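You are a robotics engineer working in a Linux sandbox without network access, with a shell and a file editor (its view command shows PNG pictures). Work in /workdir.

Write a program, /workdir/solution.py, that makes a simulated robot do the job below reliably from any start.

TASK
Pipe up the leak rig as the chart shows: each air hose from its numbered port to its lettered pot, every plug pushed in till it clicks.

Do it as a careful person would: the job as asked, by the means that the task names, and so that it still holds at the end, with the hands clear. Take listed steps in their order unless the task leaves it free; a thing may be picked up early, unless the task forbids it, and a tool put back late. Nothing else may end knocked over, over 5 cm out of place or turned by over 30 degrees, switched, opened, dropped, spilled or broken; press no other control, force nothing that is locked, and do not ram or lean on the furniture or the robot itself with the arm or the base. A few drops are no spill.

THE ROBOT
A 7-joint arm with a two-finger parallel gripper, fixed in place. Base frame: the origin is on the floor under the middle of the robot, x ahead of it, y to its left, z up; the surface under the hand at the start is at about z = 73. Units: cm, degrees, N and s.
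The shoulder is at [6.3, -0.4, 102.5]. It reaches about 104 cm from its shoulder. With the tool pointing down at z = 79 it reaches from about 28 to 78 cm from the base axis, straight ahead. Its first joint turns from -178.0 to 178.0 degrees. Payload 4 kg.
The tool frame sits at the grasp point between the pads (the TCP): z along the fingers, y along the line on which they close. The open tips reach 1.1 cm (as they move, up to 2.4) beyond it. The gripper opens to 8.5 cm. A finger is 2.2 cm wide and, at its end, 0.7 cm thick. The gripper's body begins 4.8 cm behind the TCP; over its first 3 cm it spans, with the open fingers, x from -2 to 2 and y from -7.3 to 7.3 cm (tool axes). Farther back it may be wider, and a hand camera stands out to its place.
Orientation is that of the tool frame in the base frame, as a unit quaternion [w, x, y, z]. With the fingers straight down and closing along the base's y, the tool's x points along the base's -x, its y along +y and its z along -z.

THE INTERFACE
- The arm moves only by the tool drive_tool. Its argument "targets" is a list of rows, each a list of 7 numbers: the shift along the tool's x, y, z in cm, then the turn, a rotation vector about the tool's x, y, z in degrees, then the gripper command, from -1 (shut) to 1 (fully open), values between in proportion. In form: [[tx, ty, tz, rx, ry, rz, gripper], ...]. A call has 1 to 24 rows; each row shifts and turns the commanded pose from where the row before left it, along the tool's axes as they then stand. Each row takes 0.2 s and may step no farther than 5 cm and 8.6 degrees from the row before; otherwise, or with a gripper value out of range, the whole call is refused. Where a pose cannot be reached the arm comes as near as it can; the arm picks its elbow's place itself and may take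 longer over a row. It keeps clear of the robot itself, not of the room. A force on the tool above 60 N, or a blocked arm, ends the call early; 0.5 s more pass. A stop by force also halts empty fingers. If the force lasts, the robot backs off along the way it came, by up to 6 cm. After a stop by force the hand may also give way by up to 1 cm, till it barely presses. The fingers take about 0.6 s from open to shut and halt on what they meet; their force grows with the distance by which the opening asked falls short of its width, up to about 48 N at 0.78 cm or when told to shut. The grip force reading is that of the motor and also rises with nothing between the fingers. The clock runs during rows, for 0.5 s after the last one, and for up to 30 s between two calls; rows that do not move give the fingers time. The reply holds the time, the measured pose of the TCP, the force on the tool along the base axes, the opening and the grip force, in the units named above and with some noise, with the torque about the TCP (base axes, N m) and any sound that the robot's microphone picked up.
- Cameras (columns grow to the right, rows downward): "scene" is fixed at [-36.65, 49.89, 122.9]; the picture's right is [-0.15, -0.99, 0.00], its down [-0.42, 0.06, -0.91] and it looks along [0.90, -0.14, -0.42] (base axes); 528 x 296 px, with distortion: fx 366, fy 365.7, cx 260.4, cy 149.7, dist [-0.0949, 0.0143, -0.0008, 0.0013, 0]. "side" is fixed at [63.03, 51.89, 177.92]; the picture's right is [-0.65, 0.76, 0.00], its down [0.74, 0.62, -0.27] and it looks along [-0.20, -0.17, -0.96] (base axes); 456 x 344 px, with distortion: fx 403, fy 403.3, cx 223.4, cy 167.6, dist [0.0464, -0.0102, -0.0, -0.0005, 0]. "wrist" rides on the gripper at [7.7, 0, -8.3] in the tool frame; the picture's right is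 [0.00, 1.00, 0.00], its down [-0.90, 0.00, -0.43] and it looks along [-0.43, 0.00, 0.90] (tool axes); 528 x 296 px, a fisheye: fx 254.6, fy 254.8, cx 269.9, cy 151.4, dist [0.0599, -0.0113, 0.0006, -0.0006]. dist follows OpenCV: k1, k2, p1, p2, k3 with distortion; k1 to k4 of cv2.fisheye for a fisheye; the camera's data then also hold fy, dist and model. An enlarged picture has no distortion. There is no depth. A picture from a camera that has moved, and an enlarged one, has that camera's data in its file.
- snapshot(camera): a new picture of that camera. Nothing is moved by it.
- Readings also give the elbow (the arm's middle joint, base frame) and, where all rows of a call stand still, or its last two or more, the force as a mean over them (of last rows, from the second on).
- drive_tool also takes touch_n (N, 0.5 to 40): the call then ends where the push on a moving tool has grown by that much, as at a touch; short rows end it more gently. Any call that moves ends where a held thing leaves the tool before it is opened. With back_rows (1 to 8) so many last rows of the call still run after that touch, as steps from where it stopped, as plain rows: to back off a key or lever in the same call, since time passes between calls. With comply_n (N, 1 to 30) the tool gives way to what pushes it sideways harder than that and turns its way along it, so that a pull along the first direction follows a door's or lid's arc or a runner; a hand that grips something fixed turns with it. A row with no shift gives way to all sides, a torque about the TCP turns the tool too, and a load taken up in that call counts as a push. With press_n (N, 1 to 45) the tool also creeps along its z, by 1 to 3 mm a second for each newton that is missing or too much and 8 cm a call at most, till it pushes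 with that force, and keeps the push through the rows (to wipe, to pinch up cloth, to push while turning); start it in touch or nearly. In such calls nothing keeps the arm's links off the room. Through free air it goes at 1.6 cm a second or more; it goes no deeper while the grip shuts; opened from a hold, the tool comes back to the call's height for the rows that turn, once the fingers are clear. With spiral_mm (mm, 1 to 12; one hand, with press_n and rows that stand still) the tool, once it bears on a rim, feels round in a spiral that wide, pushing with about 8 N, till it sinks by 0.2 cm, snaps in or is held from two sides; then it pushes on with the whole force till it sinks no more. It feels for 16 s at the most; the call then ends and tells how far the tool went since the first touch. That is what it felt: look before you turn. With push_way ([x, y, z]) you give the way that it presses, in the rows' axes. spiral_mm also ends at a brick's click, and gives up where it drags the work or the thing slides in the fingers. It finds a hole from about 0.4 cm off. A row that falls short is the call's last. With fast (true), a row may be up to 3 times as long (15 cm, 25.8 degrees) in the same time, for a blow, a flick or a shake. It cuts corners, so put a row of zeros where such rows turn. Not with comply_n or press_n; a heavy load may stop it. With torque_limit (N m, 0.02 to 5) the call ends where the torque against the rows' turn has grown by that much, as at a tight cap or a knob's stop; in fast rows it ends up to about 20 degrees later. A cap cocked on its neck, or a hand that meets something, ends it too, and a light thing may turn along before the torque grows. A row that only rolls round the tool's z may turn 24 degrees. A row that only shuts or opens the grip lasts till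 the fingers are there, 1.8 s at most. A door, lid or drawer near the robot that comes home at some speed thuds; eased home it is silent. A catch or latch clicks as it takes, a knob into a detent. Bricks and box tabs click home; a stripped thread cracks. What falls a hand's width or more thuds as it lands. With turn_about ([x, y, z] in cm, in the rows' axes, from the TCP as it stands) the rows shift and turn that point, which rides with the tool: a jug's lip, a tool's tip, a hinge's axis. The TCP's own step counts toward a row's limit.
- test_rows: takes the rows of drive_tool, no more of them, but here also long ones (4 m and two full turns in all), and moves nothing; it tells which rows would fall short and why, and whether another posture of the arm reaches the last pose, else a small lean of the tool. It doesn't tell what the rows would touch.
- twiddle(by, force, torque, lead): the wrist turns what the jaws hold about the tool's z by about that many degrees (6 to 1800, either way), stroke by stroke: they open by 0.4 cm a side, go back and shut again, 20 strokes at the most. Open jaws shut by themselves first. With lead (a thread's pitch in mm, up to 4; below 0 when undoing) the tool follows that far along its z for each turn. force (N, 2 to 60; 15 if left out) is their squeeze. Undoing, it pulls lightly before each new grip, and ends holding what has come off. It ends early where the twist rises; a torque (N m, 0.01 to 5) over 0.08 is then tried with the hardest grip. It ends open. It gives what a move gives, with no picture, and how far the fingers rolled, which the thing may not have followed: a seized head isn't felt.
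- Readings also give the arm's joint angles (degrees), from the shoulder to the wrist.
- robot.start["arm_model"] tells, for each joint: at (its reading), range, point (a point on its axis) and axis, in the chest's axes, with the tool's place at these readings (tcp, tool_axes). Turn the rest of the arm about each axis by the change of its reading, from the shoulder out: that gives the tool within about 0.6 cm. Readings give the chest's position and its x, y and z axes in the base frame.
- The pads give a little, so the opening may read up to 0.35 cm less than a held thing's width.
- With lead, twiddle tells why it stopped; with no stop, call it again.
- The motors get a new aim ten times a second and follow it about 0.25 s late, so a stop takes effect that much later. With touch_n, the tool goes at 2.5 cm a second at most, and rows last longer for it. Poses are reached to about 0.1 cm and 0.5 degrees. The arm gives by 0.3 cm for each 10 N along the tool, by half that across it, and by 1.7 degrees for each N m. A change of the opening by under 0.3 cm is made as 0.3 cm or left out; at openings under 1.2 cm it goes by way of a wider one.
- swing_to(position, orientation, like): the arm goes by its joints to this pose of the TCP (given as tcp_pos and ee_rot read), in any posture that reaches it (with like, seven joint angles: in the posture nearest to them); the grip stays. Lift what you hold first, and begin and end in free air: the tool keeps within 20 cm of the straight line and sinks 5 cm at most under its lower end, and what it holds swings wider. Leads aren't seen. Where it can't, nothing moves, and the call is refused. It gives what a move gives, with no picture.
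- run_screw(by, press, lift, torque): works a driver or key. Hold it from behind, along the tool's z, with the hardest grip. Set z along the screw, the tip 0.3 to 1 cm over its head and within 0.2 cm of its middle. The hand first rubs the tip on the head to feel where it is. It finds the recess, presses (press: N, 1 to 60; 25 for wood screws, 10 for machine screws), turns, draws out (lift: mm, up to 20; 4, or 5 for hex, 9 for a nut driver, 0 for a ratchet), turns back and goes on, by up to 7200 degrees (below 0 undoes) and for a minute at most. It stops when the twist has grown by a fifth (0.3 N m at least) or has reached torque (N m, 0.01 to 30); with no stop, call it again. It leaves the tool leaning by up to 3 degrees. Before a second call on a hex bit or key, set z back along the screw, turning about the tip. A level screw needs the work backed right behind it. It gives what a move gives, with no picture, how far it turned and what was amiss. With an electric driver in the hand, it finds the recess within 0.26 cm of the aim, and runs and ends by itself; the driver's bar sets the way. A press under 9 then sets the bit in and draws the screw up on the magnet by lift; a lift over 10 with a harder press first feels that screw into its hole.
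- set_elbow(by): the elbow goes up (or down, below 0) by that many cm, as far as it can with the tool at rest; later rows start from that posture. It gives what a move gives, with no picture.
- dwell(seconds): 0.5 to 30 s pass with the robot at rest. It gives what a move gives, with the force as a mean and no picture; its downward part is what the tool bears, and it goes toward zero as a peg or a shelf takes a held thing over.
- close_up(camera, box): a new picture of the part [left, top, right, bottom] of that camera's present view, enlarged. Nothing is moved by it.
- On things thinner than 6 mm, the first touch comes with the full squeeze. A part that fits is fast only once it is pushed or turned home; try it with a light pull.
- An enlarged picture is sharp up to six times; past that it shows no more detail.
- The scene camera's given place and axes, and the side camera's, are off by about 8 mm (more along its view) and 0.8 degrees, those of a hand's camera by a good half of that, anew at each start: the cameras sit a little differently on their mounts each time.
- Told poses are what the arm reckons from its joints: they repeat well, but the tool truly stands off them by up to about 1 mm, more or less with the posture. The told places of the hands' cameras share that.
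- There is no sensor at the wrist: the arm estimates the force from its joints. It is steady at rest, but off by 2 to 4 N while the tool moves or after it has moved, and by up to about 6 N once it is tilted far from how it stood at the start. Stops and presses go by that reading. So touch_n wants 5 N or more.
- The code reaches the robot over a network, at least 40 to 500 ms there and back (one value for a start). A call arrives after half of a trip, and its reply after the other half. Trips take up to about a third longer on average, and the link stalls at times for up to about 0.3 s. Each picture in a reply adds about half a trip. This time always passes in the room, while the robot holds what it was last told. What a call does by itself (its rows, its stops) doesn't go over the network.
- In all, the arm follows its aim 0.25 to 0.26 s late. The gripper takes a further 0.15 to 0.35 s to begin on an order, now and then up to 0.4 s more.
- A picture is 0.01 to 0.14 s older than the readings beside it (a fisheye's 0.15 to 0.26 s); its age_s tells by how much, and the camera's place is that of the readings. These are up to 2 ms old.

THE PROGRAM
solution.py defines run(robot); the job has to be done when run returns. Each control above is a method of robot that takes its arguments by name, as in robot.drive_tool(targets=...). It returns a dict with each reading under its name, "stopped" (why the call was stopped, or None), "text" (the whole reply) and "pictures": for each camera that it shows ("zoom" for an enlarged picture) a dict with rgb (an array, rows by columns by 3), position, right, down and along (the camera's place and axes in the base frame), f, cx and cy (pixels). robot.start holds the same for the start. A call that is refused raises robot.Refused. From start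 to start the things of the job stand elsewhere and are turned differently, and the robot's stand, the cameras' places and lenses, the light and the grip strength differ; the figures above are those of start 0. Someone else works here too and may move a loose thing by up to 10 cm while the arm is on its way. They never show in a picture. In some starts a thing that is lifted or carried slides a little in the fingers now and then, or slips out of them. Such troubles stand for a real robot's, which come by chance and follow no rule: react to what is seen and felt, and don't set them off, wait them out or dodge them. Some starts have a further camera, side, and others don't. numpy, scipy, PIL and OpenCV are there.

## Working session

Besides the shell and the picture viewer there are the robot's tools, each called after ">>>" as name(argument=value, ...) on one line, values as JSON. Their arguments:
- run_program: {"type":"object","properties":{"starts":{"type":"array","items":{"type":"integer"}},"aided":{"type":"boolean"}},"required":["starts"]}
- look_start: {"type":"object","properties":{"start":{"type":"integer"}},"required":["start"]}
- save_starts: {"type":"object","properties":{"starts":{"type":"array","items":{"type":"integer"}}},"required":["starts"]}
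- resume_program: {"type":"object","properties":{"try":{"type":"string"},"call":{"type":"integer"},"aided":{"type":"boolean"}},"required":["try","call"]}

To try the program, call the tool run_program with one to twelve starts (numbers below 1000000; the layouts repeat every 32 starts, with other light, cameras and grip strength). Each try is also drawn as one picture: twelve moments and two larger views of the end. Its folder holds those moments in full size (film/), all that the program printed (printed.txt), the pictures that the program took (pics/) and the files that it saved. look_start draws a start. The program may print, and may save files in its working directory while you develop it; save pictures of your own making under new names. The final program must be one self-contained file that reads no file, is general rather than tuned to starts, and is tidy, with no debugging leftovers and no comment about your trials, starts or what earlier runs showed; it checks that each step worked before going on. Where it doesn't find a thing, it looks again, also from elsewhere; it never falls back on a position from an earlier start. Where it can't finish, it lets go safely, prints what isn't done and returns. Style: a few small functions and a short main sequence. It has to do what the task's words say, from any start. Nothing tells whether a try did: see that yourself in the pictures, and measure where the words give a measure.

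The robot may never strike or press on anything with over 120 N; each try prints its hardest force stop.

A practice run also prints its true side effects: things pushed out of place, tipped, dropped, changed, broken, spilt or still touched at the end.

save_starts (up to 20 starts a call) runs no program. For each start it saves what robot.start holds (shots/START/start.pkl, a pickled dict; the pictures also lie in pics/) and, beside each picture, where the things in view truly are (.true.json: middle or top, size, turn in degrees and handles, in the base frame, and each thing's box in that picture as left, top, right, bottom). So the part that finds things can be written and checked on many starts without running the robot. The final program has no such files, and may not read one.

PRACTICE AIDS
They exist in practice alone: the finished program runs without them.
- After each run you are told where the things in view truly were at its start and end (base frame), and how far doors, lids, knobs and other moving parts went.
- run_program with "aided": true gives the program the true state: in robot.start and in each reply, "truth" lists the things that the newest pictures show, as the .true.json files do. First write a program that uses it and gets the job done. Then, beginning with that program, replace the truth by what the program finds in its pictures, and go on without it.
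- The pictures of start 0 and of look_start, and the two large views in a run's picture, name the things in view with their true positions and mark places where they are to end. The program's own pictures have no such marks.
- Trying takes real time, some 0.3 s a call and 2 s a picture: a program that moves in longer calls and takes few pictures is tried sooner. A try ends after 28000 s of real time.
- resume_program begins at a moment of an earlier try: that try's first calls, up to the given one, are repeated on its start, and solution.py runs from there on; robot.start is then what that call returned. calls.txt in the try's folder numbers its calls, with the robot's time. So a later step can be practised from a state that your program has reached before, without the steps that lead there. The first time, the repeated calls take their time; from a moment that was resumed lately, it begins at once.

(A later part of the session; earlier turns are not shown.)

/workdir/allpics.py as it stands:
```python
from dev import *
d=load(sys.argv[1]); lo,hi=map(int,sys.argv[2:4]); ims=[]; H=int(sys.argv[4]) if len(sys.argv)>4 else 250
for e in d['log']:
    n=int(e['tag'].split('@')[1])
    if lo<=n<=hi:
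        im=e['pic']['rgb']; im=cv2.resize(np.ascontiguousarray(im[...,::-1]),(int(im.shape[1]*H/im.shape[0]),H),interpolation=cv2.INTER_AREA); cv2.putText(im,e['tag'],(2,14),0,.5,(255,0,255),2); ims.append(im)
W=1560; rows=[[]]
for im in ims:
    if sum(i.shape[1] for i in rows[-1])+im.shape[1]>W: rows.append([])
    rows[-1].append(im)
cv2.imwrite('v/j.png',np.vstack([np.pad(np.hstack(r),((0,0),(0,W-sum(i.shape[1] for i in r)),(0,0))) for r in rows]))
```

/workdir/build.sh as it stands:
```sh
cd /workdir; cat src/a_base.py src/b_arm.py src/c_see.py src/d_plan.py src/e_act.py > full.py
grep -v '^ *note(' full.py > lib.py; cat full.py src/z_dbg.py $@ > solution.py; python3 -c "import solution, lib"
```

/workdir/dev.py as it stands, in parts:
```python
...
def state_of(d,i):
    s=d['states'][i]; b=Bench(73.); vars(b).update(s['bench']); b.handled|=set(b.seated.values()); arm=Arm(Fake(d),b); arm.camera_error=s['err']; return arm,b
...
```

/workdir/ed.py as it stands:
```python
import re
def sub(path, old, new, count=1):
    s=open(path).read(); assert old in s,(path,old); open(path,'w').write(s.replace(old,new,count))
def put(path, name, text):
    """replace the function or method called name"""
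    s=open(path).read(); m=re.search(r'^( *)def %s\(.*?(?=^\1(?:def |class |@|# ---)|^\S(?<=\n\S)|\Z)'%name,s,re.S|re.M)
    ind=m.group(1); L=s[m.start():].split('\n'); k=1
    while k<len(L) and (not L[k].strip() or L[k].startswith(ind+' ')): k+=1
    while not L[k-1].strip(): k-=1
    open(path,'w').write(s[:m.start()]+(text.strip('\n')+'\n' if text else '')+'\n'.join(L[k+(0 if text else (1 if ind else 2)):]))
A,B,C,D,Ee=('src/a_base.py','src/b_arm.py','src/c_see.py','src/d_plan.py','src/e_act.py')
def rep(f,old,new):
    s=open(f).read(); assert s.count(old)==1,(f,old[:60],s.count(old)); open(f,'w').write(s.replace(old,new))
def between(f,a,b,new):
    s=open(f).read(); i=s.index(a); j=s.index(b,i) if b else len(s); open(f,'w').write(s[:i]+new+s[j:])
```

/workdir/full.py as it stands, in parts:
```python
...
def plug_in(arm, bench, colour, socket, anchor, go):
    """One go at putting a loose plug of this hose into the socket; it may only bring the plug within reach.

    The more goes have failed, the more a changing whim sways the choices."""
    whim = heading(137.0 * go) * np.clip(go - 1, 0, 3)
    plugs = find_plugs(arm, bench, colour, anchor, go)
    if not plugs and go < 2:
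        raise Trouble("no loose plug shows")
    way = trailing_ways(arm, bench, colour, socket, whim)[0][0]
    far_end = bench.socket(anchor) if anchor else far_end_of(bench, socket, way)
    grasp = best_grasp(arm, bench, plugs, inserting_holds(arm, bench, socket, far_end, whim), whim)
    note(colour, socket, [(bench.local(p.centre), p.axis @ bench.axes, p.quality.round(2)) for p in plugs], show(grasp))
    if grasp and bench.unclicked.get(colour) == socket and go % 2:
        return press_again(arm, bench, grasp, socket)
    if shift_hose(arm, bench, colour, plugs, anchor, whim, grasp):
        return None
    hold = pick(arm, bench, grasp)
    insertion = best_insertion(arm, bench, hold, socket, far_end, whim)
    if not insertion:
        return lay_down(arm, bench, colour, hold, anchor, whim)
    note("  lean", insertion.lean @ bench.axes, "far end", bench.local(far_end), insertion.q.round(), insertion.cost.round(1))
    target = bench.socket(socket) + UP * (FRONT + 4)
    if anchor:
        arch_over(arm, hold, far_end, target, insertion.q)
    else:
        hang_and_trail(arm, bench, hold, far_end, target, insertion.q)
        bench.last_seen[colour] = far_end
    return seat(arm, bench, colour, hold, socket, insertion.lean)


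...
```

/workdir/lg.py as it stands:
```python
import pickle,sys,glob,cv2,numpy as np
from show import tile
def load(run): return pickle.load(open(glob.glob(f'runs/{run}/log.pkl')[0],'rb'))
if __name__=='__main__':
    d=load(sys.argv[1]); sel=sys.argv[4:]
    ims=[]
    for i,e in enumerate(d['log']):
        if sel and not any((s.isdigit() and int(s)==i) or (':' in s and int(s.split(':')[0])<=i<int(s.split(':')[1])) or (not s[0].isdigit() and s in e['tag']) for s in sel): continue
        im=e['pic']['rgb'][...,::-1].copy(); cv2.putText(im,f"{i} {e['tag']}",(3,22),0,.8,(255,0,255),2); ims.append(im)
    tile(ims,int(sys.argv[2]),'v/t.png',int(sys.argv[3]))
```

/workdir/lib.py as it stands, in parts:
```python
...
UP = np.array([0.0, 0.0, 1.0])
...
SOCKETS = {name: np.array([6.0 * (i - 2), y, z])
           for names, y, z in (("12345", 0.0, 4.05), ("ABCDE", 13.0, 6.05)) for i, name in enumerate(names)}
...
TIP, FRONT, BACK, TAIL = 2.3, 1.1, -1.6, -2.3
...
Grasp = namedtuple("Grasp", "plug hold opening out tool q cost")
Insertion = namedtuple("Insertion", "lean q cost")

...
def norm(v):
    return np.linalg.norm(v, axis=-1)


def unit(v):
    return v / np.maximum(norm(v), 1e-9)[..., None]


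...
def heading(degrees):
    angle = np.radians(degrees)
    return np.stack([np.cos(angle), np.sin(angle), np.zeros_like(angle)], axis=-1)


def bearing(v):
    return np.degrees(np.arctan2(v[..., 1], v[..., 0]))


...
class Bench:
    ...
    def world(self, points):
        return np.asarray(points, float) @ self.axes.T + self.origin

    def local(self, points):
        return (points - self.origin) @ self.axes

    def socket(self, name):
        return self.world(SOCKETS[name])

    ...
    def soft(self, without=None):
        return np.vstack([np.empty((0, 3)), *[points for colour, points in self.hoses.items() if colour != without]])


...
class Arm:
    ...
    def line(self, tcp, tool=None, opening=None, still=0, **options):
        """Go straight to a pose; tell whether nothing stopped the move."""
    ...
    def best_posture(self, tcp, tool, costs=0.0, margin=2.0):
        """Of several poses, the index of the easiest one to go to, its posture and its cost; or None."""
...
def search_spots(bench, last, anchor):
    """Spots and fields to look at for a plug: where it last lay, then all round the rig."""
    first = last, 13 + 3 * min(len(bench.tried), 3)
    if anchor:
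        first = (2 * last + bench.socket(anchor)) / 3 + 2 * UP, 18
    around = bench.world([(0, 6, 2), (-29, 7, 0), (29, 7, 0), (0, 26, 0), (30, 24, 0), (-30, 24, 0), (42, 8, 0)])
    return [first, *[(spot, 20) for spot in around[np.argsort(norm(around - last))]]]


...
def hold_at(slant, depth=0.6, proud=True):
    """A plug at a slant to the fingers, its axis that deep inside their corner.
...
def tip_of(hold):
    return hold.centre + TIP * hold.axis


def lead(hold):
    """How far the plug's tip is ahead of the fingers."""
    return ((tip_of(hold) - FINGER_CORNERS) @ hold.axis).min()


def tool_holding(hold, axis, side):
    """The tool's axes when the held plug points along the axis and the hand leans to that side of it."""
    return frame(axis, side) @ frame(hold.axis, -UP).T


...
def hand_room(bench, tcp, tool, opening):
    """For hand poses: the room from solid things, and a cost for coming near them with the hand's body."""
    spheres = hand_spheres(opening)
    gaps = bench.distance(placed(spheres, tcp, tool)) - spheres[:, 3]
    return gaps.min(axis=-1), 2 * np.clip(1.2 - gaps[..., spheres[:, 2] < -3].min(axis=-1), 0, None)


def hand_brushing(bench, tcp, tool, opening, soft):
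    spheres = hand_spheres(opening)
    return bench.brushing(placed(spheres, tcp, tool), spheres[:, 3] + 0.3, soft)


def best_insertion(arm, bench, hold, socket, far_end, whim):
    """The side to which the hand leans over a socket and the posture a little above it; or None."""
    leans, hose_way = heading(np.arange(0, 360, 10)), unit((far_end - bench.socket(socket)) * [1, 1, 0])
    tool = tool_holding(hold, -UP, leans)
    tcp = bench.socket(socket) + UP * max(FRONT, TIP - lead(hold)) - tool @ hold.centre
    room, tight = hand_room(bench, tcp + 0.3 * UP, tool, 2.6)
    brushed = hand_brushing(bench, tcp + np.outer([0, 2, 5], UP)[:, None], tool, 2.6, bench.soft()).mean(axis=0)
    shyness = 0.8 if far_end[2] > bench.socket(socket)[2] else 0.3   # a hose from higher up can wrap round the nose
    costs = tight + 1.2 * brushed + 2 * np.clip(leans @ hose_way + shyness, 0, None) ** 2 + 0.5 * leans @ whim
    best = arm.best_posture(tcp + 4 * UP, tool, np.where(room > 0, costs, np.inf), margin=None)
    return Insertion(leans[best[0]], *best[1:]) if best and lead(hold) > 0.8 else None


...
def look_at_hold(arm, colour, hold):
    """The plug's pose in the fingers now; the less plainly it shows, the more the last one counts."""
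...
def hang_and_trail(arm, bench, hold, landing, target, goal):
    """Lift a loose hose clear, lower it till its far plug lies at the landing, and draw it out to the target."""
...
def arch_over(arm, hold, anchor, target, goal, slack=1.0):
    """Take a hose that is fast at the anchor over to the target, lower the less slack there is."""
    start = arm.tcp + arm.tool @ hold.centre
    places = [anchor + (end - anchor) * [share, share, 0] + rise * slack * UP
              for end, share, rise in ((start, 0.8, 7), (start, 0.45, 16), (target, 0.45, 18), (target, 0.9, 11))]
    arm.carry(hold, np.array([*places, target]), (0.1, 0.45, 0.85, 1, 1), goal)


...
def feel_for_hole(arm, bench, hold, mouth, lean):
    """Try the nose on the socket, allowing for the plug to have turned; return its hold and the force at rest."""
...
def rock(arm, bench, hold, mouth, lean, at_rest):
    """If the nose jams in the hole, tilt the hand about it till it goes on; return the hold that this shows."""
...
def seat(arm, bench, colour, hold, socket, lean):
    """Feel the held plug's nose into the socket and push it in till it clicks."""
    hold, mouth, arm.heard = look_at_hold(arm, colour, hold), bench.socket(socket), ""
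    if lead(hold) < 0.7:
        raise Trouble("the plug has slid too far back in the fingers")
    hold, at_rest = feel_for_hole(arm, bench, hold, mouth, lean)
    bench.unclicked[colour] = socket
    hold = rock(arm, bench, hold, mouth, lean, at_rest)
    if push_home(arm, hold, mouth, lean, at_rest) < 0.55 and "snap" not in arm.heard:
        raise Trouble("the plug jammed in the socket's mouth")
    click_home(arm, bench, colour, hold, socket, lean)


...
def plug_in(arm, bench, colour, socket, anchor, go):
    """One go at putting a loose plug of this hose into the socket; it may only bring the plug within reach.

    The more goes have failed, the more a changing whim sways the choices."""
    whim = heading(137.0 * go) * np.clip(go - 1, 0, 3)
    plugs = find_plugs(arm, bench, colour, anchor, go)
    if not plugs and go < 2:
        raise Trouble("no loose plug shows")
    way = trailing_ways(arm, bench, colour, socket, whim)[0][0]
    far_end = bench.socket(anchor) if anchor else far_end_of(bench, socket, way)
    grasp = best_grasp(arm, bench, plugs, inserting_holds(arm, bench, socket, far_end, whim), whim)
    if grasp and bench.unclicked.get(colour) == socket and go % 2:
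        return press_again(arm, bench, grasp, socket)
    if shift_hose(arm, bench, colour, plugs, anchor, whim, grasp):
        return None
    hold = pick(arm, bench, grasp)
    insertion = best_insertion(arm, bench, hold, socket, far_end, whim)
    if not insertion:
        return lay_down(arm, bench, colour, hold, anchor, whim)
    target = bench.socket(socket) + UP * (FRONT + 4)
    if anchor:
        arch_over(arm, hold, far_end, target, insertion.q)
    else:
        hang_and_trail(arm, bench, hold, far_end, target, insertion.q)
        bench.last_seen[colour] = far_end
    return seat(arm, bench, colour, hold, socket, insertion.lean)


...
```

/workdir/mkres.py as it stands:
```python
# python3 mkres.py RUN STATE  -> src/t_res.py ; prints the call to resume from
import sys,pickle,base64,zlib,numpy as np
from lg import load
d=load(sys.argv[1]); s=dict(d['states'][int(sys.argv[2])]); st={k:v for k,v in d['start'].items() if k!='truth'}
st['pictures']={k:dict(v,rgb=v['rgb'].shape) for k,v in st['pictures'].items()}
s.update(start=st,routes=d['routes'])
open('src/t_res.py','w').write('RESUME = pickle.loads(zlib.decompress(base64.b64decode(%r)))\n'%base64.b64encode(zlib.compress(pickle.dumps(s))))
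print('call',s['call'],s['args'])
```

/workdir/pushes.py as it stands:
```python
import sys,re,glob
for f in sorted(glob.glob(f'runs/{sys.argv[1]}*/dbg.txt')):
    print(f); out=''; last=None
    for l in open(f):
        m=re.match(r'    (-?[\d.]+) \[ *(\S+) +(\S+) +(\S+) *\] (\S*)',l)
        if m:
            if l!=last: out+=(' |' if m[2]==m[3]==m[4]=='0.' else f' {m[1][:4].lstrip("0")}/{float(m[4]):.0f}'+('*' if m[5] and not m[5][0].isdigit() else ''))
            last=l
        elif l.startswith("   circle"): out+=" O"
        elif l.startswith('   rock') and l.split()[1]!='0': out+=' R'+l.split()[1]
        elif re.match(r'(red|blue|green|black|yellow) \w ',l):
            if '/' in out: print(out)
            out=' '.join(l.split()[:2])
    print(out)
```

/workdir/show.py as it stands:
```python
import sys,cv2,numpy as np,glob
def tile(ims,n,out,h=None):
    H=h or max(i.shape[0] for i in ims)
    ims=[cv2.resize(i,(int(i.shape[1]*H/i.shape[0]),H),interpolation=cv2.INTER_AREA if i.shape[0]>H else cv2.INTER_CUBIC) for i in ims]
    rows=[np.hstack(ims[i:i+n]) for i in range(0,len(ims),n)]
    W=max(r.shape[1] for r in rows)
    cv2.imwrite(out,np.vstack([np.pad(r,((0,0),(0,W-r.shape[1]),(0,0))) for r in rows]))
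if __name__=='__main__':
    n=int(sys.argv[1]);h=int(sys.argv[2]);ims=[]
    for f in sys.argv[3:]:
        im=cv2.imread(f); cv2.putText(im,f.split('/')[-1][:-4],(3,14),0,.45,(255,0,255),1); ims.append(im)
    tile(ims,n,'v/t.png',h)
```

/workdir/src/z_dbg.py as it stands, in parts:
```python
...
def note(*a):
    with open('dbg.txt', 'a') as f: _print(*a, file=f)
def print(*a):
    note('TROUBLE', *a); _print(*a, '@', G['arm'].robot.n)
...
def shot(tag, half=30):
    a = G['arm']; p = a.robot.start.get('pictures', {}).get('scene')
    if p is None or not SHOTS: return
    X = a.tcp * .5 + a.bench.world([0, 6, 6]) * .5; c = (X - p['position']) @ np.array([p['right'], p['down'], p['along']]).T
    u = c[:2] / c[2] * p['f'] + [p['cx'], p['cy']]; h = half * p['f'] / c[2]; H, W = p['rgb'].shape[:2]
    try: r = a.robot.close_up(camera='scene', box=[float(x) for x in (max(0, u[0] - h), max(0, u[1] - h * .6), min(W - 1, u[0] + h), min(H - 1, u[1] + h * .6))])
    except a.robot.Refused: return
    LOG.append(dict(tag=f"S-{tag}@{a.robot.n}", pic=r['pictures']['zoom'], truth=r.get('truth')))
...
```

View /workdir/v/j.png

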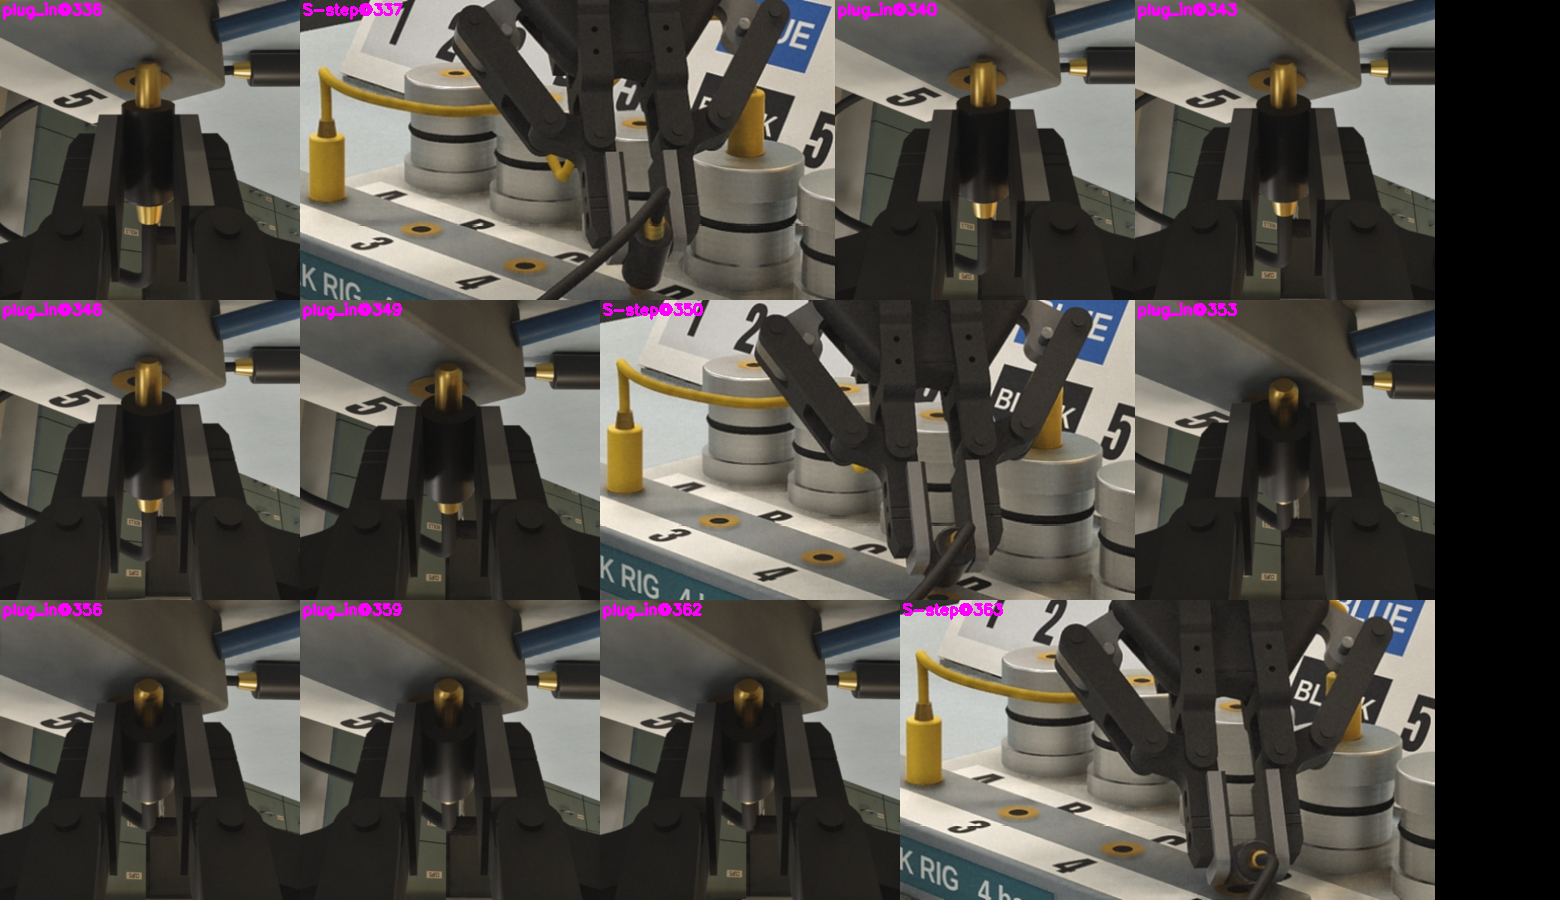

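```bash
cd /workdir && cat > probes.py <<'EOF'
import sys,re,glob,numpy as np,collections
idx=collections.Counter(); G=[]; M=[]
for f in sorted(sum([glob.glob(f'runs/{p}*/dbg.txt') for p in sys.argv[1:]],[])):
    for t in open(f).read().split('== state')[1:]:
        if 'lean' not in t or 'rock' not in t: continue
        R=re.findall(r'^    (-?[\d.]+) \[ *(\S+) +(\S+) +(\S+) *\] (\S*) (\S+)',t.split('rock')[0],re.M)
        P=[]
        for r in R:
            if r[1]==r[2]==r[3]=='0.': P.append([])
            P[-1].append((float(r[0]),float(r[3])))
        idx[len(P)-1]+=1
        for k,p in enumerate(P):
            at=lambda F:next(d for d,f in p if f>F) if any(f>F for d,f in p) else p[-1][0]
            (G if k==len(P)-1 else M).append([at(2.5),at(7)-at(2.5),at(9)-at(2.5),at(12)-at(2.5)])
G,M=np.array(G),np.array(M); print(sorted(idx.items()))
np.set_printoptions(precision=2,suppress=True)
print('hit',len(G),np.percentile(G,[1,3,10,50,90],axis=0)); print('miss',len(M),np.percentile(M,[10,50,90,97,100],axis=0))
for i in (1,2,3): print(i,[(th,int((G[:,i]<=th).sum()),int((M[:,i]>th).sum())) for th in (.05,.07,.09)])
EOF
python3 probes.py 031 032 043
cat > src/t_side.py <<'EOF'

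def side_test(arm):
    arm.line(arm.tcp + 0.1 * UP, arm.tool, still=3); f0 = arm.force; p0 = arm.tcp; a0 = arm.aim[0]
    for s in (0.3, 0.5, 0, -0.3, -0.5, 0):
        arm.line(a0 + s * arm.tool[:, 1], still=3); note('SIDE', s, (arm.force - f0) @ arm.tool[:, 1], (arm.force - f0)[2], (arm.tcp - p0) @ arm.tool[:, 1])

def plug_in(arm, bench, colour, socket, anchor, go):
    arm.opening, arm.gripped = 0, arm.width
    for i in range(8): arm.line(arm.aim[0] - 0.3 * UP, still=2); note(arm.force)
    side_test(arm)
    raise KeyError('experiment')
EOF
sh build.sh src/t_res.py src/t_side.py
```

```text
[(0, 304), (1, 16), (2, 29), (3, 2), (4, 6), (5, 1), (6, 2), (8, 1), (9, 2), (10, 1)]
hit 364 [[0.   0.02 0.02 0.13]
 [0.05 0.03 0.08 0.15]
 [0.13 0.05 0.1  0.24]
 [0.24 0.12 0.28 0.37]
 [0.33 0.31 0.39 0.46]]
miss 157 [[-0.05 -0.01 -0.01 -0.01]
 [ 0.04  0.    0.    0.  ]
 [ 0.11  0.01  0.01  0.01]
 [ 0.17  0.01  0.02  0.02]
 [ 0.28  0.03  0.03  0.09]]
1 [(0.05, 34, 0), (0.07, 74, 0), (0.09, 116, 0)]
2 [(0.05, 5, 0), (0.07, 11, 0), (0.09, 24, 0)]
3 [(0.05, 0, 2), (0.07, 0, 1), (0.09, 0, 0)]
```

>>> resume_program(try="043_start3073", call=404, aided=true)

```text
start 3073: the program ran to its end; ended at 685 s after 15 calls; force stops 0; side effects: lr black hose a is still touched; lr yellow hose is still touched; picture: runs/045_start3073/film.png
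truly, at the start (base frame, cm): air hose middle [16.0, 46.5, 73.3]; hose plug middle [21.7, 38.6, 73.7], turned 63.0 degrees; hose plug middle [24.6, 42.0, 73.7], turned 75.0 degrees; air hose middle [54.9, 0.8, 73.3]; hose plug middle [48.0, 7.6, 73.7], turned -159.0 degrees; hose plug middle [51.7, 10.0, 73.7], turned 66.0 degrees; air hose middle [19.8, 54.2, 73.3]; hose plug middle [25.8, 46.6, 73.7], turned 87.0 degrees; hose plug middle [28.5, 50.1, 73.7], turned 140.0 degrees; air hose middle [74.2, 15.3, 73.3]; hose plug middle [64.6, 16.8, 73.7], turned -164.0 degrees; hose plug middle [66.2, 20.8, 73.7], turned 80.0 degrees; air hose middle [27.2, 59.9, 73.3]; hose plug middle [32.3, 51.7, 73.7], turned 80.0 degrees; hose plug middle [35.4, 54.8, 73.7], turned 133.0 degrees; hose chart middle [53.0, 55.9, 86.3], turned -49.0 degrees
truly, at the end (base frame, cm): air hose middle [16.0, 46.5, 73.3]; hose plug middle [21.7, 38.6, 73.7], turned 63.0 degrees; hose plug middle [24.6, 42.0, 73.7], turned 75.0 degrees; air hose middle [43.4, 30.1, 81.6]; hose plug middle [52.3, 31.1, 80.1], turned 13.0 degrees; hose plug middle [34.7, 30.4, 78.1], turned -105.0 degrees; air hose middle [19.7, 54.2, 73.3]; hose plug middle [25.8, 46.6, 73.7], turned 131.0 degrees; hose plug middle [28.5, 50.0, 73.7], turned 72.0 degrees; air hose middle [74.2, 15.3, 73.3]; hose plug middle [64.6, 16.8, 73.7], turned -164.0 degrees; hose plug middle [66.2, 20.8, 73.7], turned 80.0 degrees; air hose middle [45.5, 10.1, 75.6]; hose plug middle [47.5, 17.4, 78.1], turned 126.0 degrees; hose plug middle [54.6, 12.5, 73.8], turned 96.0 degrees; hose chart middle [53.0, 55.9, 86.3], turned -49.0 degrees
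seated D2 goes 0 real 64
```

```bash
cd /workdir && cat runs/045_start3073/dbg.txt && python3 - <<'EOF'
from ed import *
rep(A,'Insertion = namedtuple("Insertion", "lean q cost")','Insertion = namedtuple("Insertion", "lean target q cost")')
put(D,'best_insertion','''
def sidestep(bench, socket):
    """The way out from the rig by which a plug can come down clear of any hose that hangs over the socket."""
    others = bench.local(bench.soft(without=bench.wanted[socket])) - SOCKETS[socket]
    overhung = np.sum((norm(others[:, :2]) < 3.5) & (others[:, 2] > 2)) > 3
    return bench.axes[:, 1] * (3.0 if socket.isalpha() else -3.0) * overhung


def best_insertion(arm, bench, hold, socket, far_end, whim):
    """The side to which the hand leans over a socket, and the plug's place and the posture just before; or None."""
    leans, hose_way = heading(np.arange(0, 360, 10)), unit((far_end - bench.socket(socket)) * [1, 1, 0])
    tool = tool_holding(hold, -UP, leans)
    tcp = bench.socket(socket) + UP * max(FRONT, TIP - lead(hold)) - tool @ hold.centre
    room, tight = hand_room(bench, tcp + 0.3 * UP, tool, 2.6)
    brushed = hand_brushing(bench, tcp + np.outer([0, 2, 5], UP)[:, None], tool, 2.6, bench.soft()).mean(axis=0)
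    shyness = 0.8 if far_end[2] > bench.socket(socket)[2] else 0.3   # a hose from higher up can wrap round the nose
    costs = tight + 1.2 * brushed + 2 * np.clip(leans @ hose_way + shyness, 0, None) ** 2 + 0.5 * leans @ whim
    aside = sidestep(bench, socket)
    free = hand_room(bench, tcp + aside + 2 * UP, tool, 1.5)[0] > 0.3
    before = tcp + np.outer(free, aside) + 4 * UP
    best = arm.best_posture(before, tool, np.where(room > 0, costs + norm(aside) * ~free, np.inf), margin=None)
    if best is None or lead(hold) <= 0.8:
        return None
    return Insertion(leans[best[0]], before[best[0]] + tool[best[0]] @ hold.centre, *best[1:])
''')
EOF
grep -n "hoses.pop\|def soft\|best_insertion\|inserting_holds" src/*.py | grep -v t_res
```

```text
[-1.77 -3.11 13.92]
[-1.3  -4.59 17.26]
[-2.61 -5.82 22.07]
[-3.12 -6.8  25.36]
[-1.99 -8.82 22.88]
[-0.86 -8.93 22.92]
[-1.99 -8.22 28.33]
[-3.34 -8.78 34.28]
SIDE 0.3 -5.8272975994192775 0.6399999999999988 0.009880765858138903
SIDE 0.5 -6.458312664415635 0.75 0.17873723794735477
SIDE 0 3.605604718760816 -3.110000000000001 0.14606301150082987
SIDE -0.3 6.467404757692697 -3.290000000000001 -0.011831894591553246
SIDE -0.5 6.214912870917029 -3.290000000000001 -0.1748477552329897
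SIDE 0 -3.2068035352494926 -1.5900000000000016 -0.1536668513359204
src/a_base.py:278:    def soft(self, without=None):
src/d_plan.py:59:def best_insertion(arm, bench, hold, socket, far_end, whim):
src/d_plan.py:77:def inserting_holds(arm, bench, socket, far_end, whim):
src/d_plan.py:79:    insertions = {slant: best_insertion(arm, bench, hold_at(slant), socket, far_end, whim)
src/e_act.py:56:    bench.hoses.pop(colour, None)
src/e_act.py:306:    grasp = best_grasp(arm, bench, plugs, inserting_holds(arm, bench, socket, far_end, whim), whim)
src/e_act.py:313:    insertion = best_insertion(arm, bench, hold, socket, far_end, whim)
src/t_e1.py:2:    arm.opening = 0; arm.trail = [arm.q]; bench.hoses.pop('yellow')
src/t_wrap.py:10:    arm.q, arm.tcp, arm.tool = now; bench.hoses.pop(colour, None)
```

```bash
cd /workdir && python3 - <<'EOF'
from ed import *
rep(D,'bench.soft(without=bench.wanted[socket])','bench.soft()')
rep(D,'others = bench.local(bench.soft()) - SOCKETS[socket]\n    overhung = np.sum((norm(others[:, :2]) < 3.5) & (others[:, 2] > 2)) > 3','hoses = bench.local(bench.soft()) - SOCKETS[socket]\n    overhung = np.sum((norm(hoses[:, :2]) < 3.5) & (hoses[:, 2] > 2)) > 3')
rep(Ee,'''    target = bench.socket(socket) + UP * (FRONT + 4)
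    if anchor:
        arch_over(arm, hold, far_end, target, insertion.q)
    else:
        hang_and_trail(arm, bench, hold, far_end, target, insertion.q)
''','''    if anchor:
        arch_over(arm, hold, far_end, insertion.target, insertion.q)
    else:
        hang_and_trail(arm, bench, hold, far_end, insertion.target, insertion.q)
''')
rep(Ee,'''"far end", bench.local(far_end), insertion.q.round()''','''"far end", bench.local(far_end), "aside", (insertion.target - bench.socket(socket)) @ bench.axes[:, 1], insertion.q.round()''')
rep(Ee,'''    hold, at_rest = feel_for_hole(arm, bench, hold, mouth, lean)
''','''    arm.line(arm.aim[0] + UP * (mouth + 0.6 - arm.tcp - arm.tool @ tip_of(hold)), touch_n=15)
    hold, at_rest = feel_for_hole(arm, bench, hold, mouth, lean)
''')
rep(Ee,'''    hold = rock(arm, bench, hold, mouth, lean, at_rest)
''','''    hold = rock(arm, bench, hold, mouth, lean, at_rest)
    note("   rocked") or globals().get("hook", int)()
''')
EOF
cat > chk_aside.py <<'EOF'
import sys,re,glob
from dev import *
for f in sorted(sum([glob.glob(f'runs/{p}*/dbg.txt') for p in sys.argv[1:]],[])):
    run=f.split('/')[1]; d=load(run); out=[]
    for i,(st,t) in enumerate(zip(d['states'],open(f).read().split('== state')[1:])):
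        m=re.search(r'lean \[ *(\S+) +(\S+).*far end \[ *(\S+) +(\S+) +(\S+?) *\]',t)
        if not m: continue
        colour,socket=st['args'][:2]; arm,b=state_of(d,i); b.hoses.pop(colour,None)
        if norm(sidestep(b,socket)):
            r=best_insertion(arm,b,hold_at(42),socket,b.world([float(m[k]) for k in (3,4,5)]),np.zeros(3))
            out.append(f"{socket}:{(r.target-b.socket(socket))@b.axes[:,1]:.0f} L{bearing(r.lean@b.axes):.0f}/{np.degrees(np.arctan2(float(m[2]),float(m[1]))):.0f}" if r else f'{socket}:None')
    print(run[-4:],*out,sep=' | ')
EOF
sh build.sh && python3 chk_aside.py 031 032 043
```

```text
1008 | 3:-3 L-15/-25 | E:3 L-5/-5
1009 | 3:-3 L-25/-45 | 4:-3 L-155/-154
1011 | 3:-3 L-25/-26 | 4:-3 L-155/-155
1012 | E:3 L-104/-104 | 4:-3 L-64/-64 | 2:-3 L-114/-114
1013 | B:3 L-155/-165 | 3:-3 L-55/-45 | 4:-3 L-65/-75
1015 | 3:-3 L15/15
1016 | 3:-3 L-45/-35
1017 | 3:-3 L-35/-45 | 4:-3 L-65/-65
1019 | 3:-3 L-36/-116 | 4:-3 L-46/-26
1020 | 3:-3 L-35/-35
1022 | 3:-3 L-45/-45 | 4:-3 L-65/-65
1023 | B:3 L-175/175 | 3:-3 L-25/-25 | E:3 L-165/-5
2048 | 3:-3 L-45/-45 | 4:-3 L-65/-65
2050 | E:3 L-165/-165 | 4:-3 L-175/-65 | 2:-3 L-155/-115
2052 | A:3 L-75/65 | 3:-3 L-45/-165 | 4:-3 L-65/-64
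2054 | 3:-3 L-45/-45 | 4:-3 L-65/-65
2055 | 3:-3 L-25/-25
2056 | 3:-3 L-45/-45 | 4:-3 L-65/-85
2059 | 3:-3 L-16/-36 | 4:-3 L-66/-76
2060 | 3:-3 L-36/-36 | 4:-3 L-166/-166
2061 | 3:-3 L-25/-26
2063 | 3:-3 L-35/-35 | 4:-3 L-65/-65
2070 | 3:-3 L-35/-45 | 4:-3 L-165/-65
2074 | 3:-3 L-14/-14 | 4:-3 L-74/-64
3073 | 3:-3 L-26/-46
3075 | 3:-3 L-55/-45 | 3:-3 L-55/-55 | 4:-3 L-65/-65
3077 | 3:-3 L-44/-44
3081 | 3:-3 L-56/-66 | 4:-3 L-66/-116
3082 | 3:-3 L-25/-35
3085 | 3:-3 L-35/-35 | 4:-3 L-155/-155
3086 | 3:-3 L-56/-45 | E:3 L-26/-26
3090 | 3:-3 L-15/-25
3097 | 3:-3 L-36/-45 | E:3 L-76/-66
3099 | 3:-3 L-45/-55 | 3:-3 L-45/-55 | 3:-3 L-35/-116 | 4:-3 L-115/-116
3100 | 3:-3 L26/16 | 4:-3 L-64/-64
3101 | 3:-3 L-56/-46 | 4:-3 L-66/-76
```

```bash
cd /workdir && cat > src/t_side.py <<'EOF'

def hook():
    arm = G['arm']
    arm.line(arm.tcp + 0.15 * UP, arm.tool, still=3); f0 = arm.force; p0 = arm.tcp; a0 = arm.aim[0]
    for s in (0.4, -0.4, 0):
        arm.line(a0 + s * arm.tool[:, 1], still=3); note('SIDE', s, ((arm.force - f0) @ arm.tool[:, 1]).round(1), arm.force[2], ((arm.tcp - p0) @ arm.tool[:, 1]).round(2))
_feel = feel_for_hole
def feel_for_hole(arm, bench, hold, mouth, lean):
    shot('low', 14); arm.line(mouth - arm.tool @ tip_of(hold) + 0.6 * UP, touch_n=15); shot('slid', 14); look_at_hold(arm, 'green', hold)
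    return _feel(arm, bench, hold, mouth, lean)
EOF
python3 mkres.py 043_start3086 11 && sh build.sh src/t_res.py src/t_side.py
```

```text
call 769 ('green', '3', 'A', 0)
```

>>> resume_program(try="043_start3086", call=769, aided=false)

```text
start 3086: the program ran to its end; ended at 1976 s after 287 calls; force stops 0; side effects: none; picture: runs/046_start3086/film.png
truly, at the start (base frame, cm): air hose middle [14.1, 67.8, 73.3]; hose plug middle [20.4, 60.4, 73.7], turned 68.0 degrees; hose plug middle [23.0, 64.0, 73.7], turned 82.0 degrees; air hose middle [67.0, 24.8, 73.5]; hose plug middle [57.8, 27.1, 73.7], turned 65.0 degrees; hose plug middle [58.5, 28.8, 73.7], turned 75.0 degrees; air hose middle [23.8, 67.7, 73.3]; hose plug middle [28.8, 59.2, 73.7], turned 62.0 degrees; hose plug middle [31.7, 62.4, 73.7], turned 146.0 degrees; air hose middle [72.4, 25.5, 73.4]; hose plug middle [67.7, 33.9, 73.7], turned -165.0 degrees; hose plug middle [72.2, 35.4, 73.7], turned -168.0 degrees; air hose middle [26.6, 77.1, 73.3]; hose plug middle [31.6, 68.8, 73.7], turned 79.0 degrees; hose plug middle [34.8, 71.9, 73.7], turned 132.0 degrees
truly, at the end (base frame, cm): air hose middle [42.6, 50.8, 83.4]; hose plug middle [33.9, 52.3, 78.1], turned -170.0 degrees; hose plug middle [47.4, 57.3, 80.1], turned -106.0 degrees; air hose middle [46.9, 45.8, 85.5]; hose plug middle [38.2, 48.1, 78.1], turned 102.0 degrees; hose plug middle [55.8, 48.8, 80.1], turned -177.0 degrees; air hose middle [41.6, 51.9, 83.0]; hose plug middle [43.1, 61.5, 80.1], turned -161.0 degrees; hose plug middle [42.4, 43.8, 78.1], turned -7.0 degrees; air hose middle [54.2, 44.4, 82.8]; hose plug middle [46.7, 39.6, 78.1], turned 52.0 degrees; hose plug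 middle [60.1, 44.6, 80.2], turned 114.0 degrees; air hose middle [53.9, 43.4, 84.1]; hose plug middle [50.9, 35.4, 78.1], turned 9.0 degrees; hose plug middle [51.6, 53.0, 80.1], turned -62.0 degrees; hose chart middle [61.2, 78.5, 86.3], turned -61.0 degrees
all ten plugs are home @ 1056
seated D25C1BA3E4 goes 3 real 2729
```

```bash
cd /workdir; grep -e SIDE -e lean -e '^green' -e '^blue' -e heard -e '!!' -e 'home [3E4]' runs/046_start3086/dbg.txt | cut -c1-160; python3 pushes.py 046; python3 allpics.py 046_start3086 795 1100 260
```

```text
green 3 [(array([-16.77,  10.99,   1.13]), array([-0.91,  0.07, -0.4 ]), 0.95)] (66, 3.4, -0.0, array([ 0., -1.]), 1.0, 4.7, array([63., 73., -0., 29., -0., 77.
  lean [ 0.7  -0.71  0.  ] far end [-12.    13.     6.05] aside -3.000000000000001 [  18.   54.    0.  122. -106.   65.   -5.] 1.9
SIDE 0.4 -4.5 -7.42 0.05
SIDE -0.4 4.6 -4.7 -0.03
SIDE 0 1.0 -6.48 -0.0
   heard snap @ 841
  home 3 [-0.05  0.    0.02] [ 0.01  0.01 -1.  ] 0.09
blue E [(array([26.7 , 14.91,  0.73]), array([-0.3 ,  0.95, -0.01]), 1.0), (array([21.79, 13.26,  0.74]), array([-0.4 ,  0.92, -0.01]), 1.0)] (42, 3.4, -0.01, a
  lean [ 0.9  -0.43  0.  ] far end [33.19  7.08  0.75] aside 3.000000000000001 [ 22.  68.  -0.  40. -44.  76. -79.] 4.6
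SIDE 0.4 -6.4 -5.63 0.09
SIDE -0.4 6.3 -1.89 -0.02
SIDE 0 1.3 -4.5 0.03
   heard snap @ 944
blue 4 [(array([19.44, 13.74,  1.82]), array([ 0.59,  0.19, -0.79]), 0.51)] (35, 3.4, -0.08, array([ 0.1, -1. ]), 1.0, 2.1, array([ 34.,  69.,  -0.,  40.,   1.,
  lean [-0.27 -0.96  0.  ] far end [12.   13.    6.05] aside -3.000000000000001 [  33.   36.  -26.  122.  -69.  -28. -125.] 1.5
SIDE 0.4 -3.2 -3.38 0.04
SIDE -0.4 3.8 -5.56 -0.04
SIDE 0 0.4 -4.81 0.0
   heard snap @ 1024
  home 3 [-0.04  0.01  0.19] [ 0.01  0.02 -1.  ] 0.09
  home E [0.   0.04 0.12] [ 0.01  0.01 -1.  ] 0.05
  home 4 [-0.01  0.09 -0.02] [-0.02 -0.06 -1.  ] 0.14
  home E [ 0.04 -0.11 -0.  ] [ 0.01 -0.02 -1.  ] 0.28
runs/046_start3086/dbg.txtTraceback (most recent call last):
  File "/workdir/pushes.py", line 10, in <module>
    elif l.startswith('   rock') and l.split()[1]!='0': out+=' R'+l.split()[1]
                                     ~~~~~~~~~^^^
IndexError: list index out of range
```

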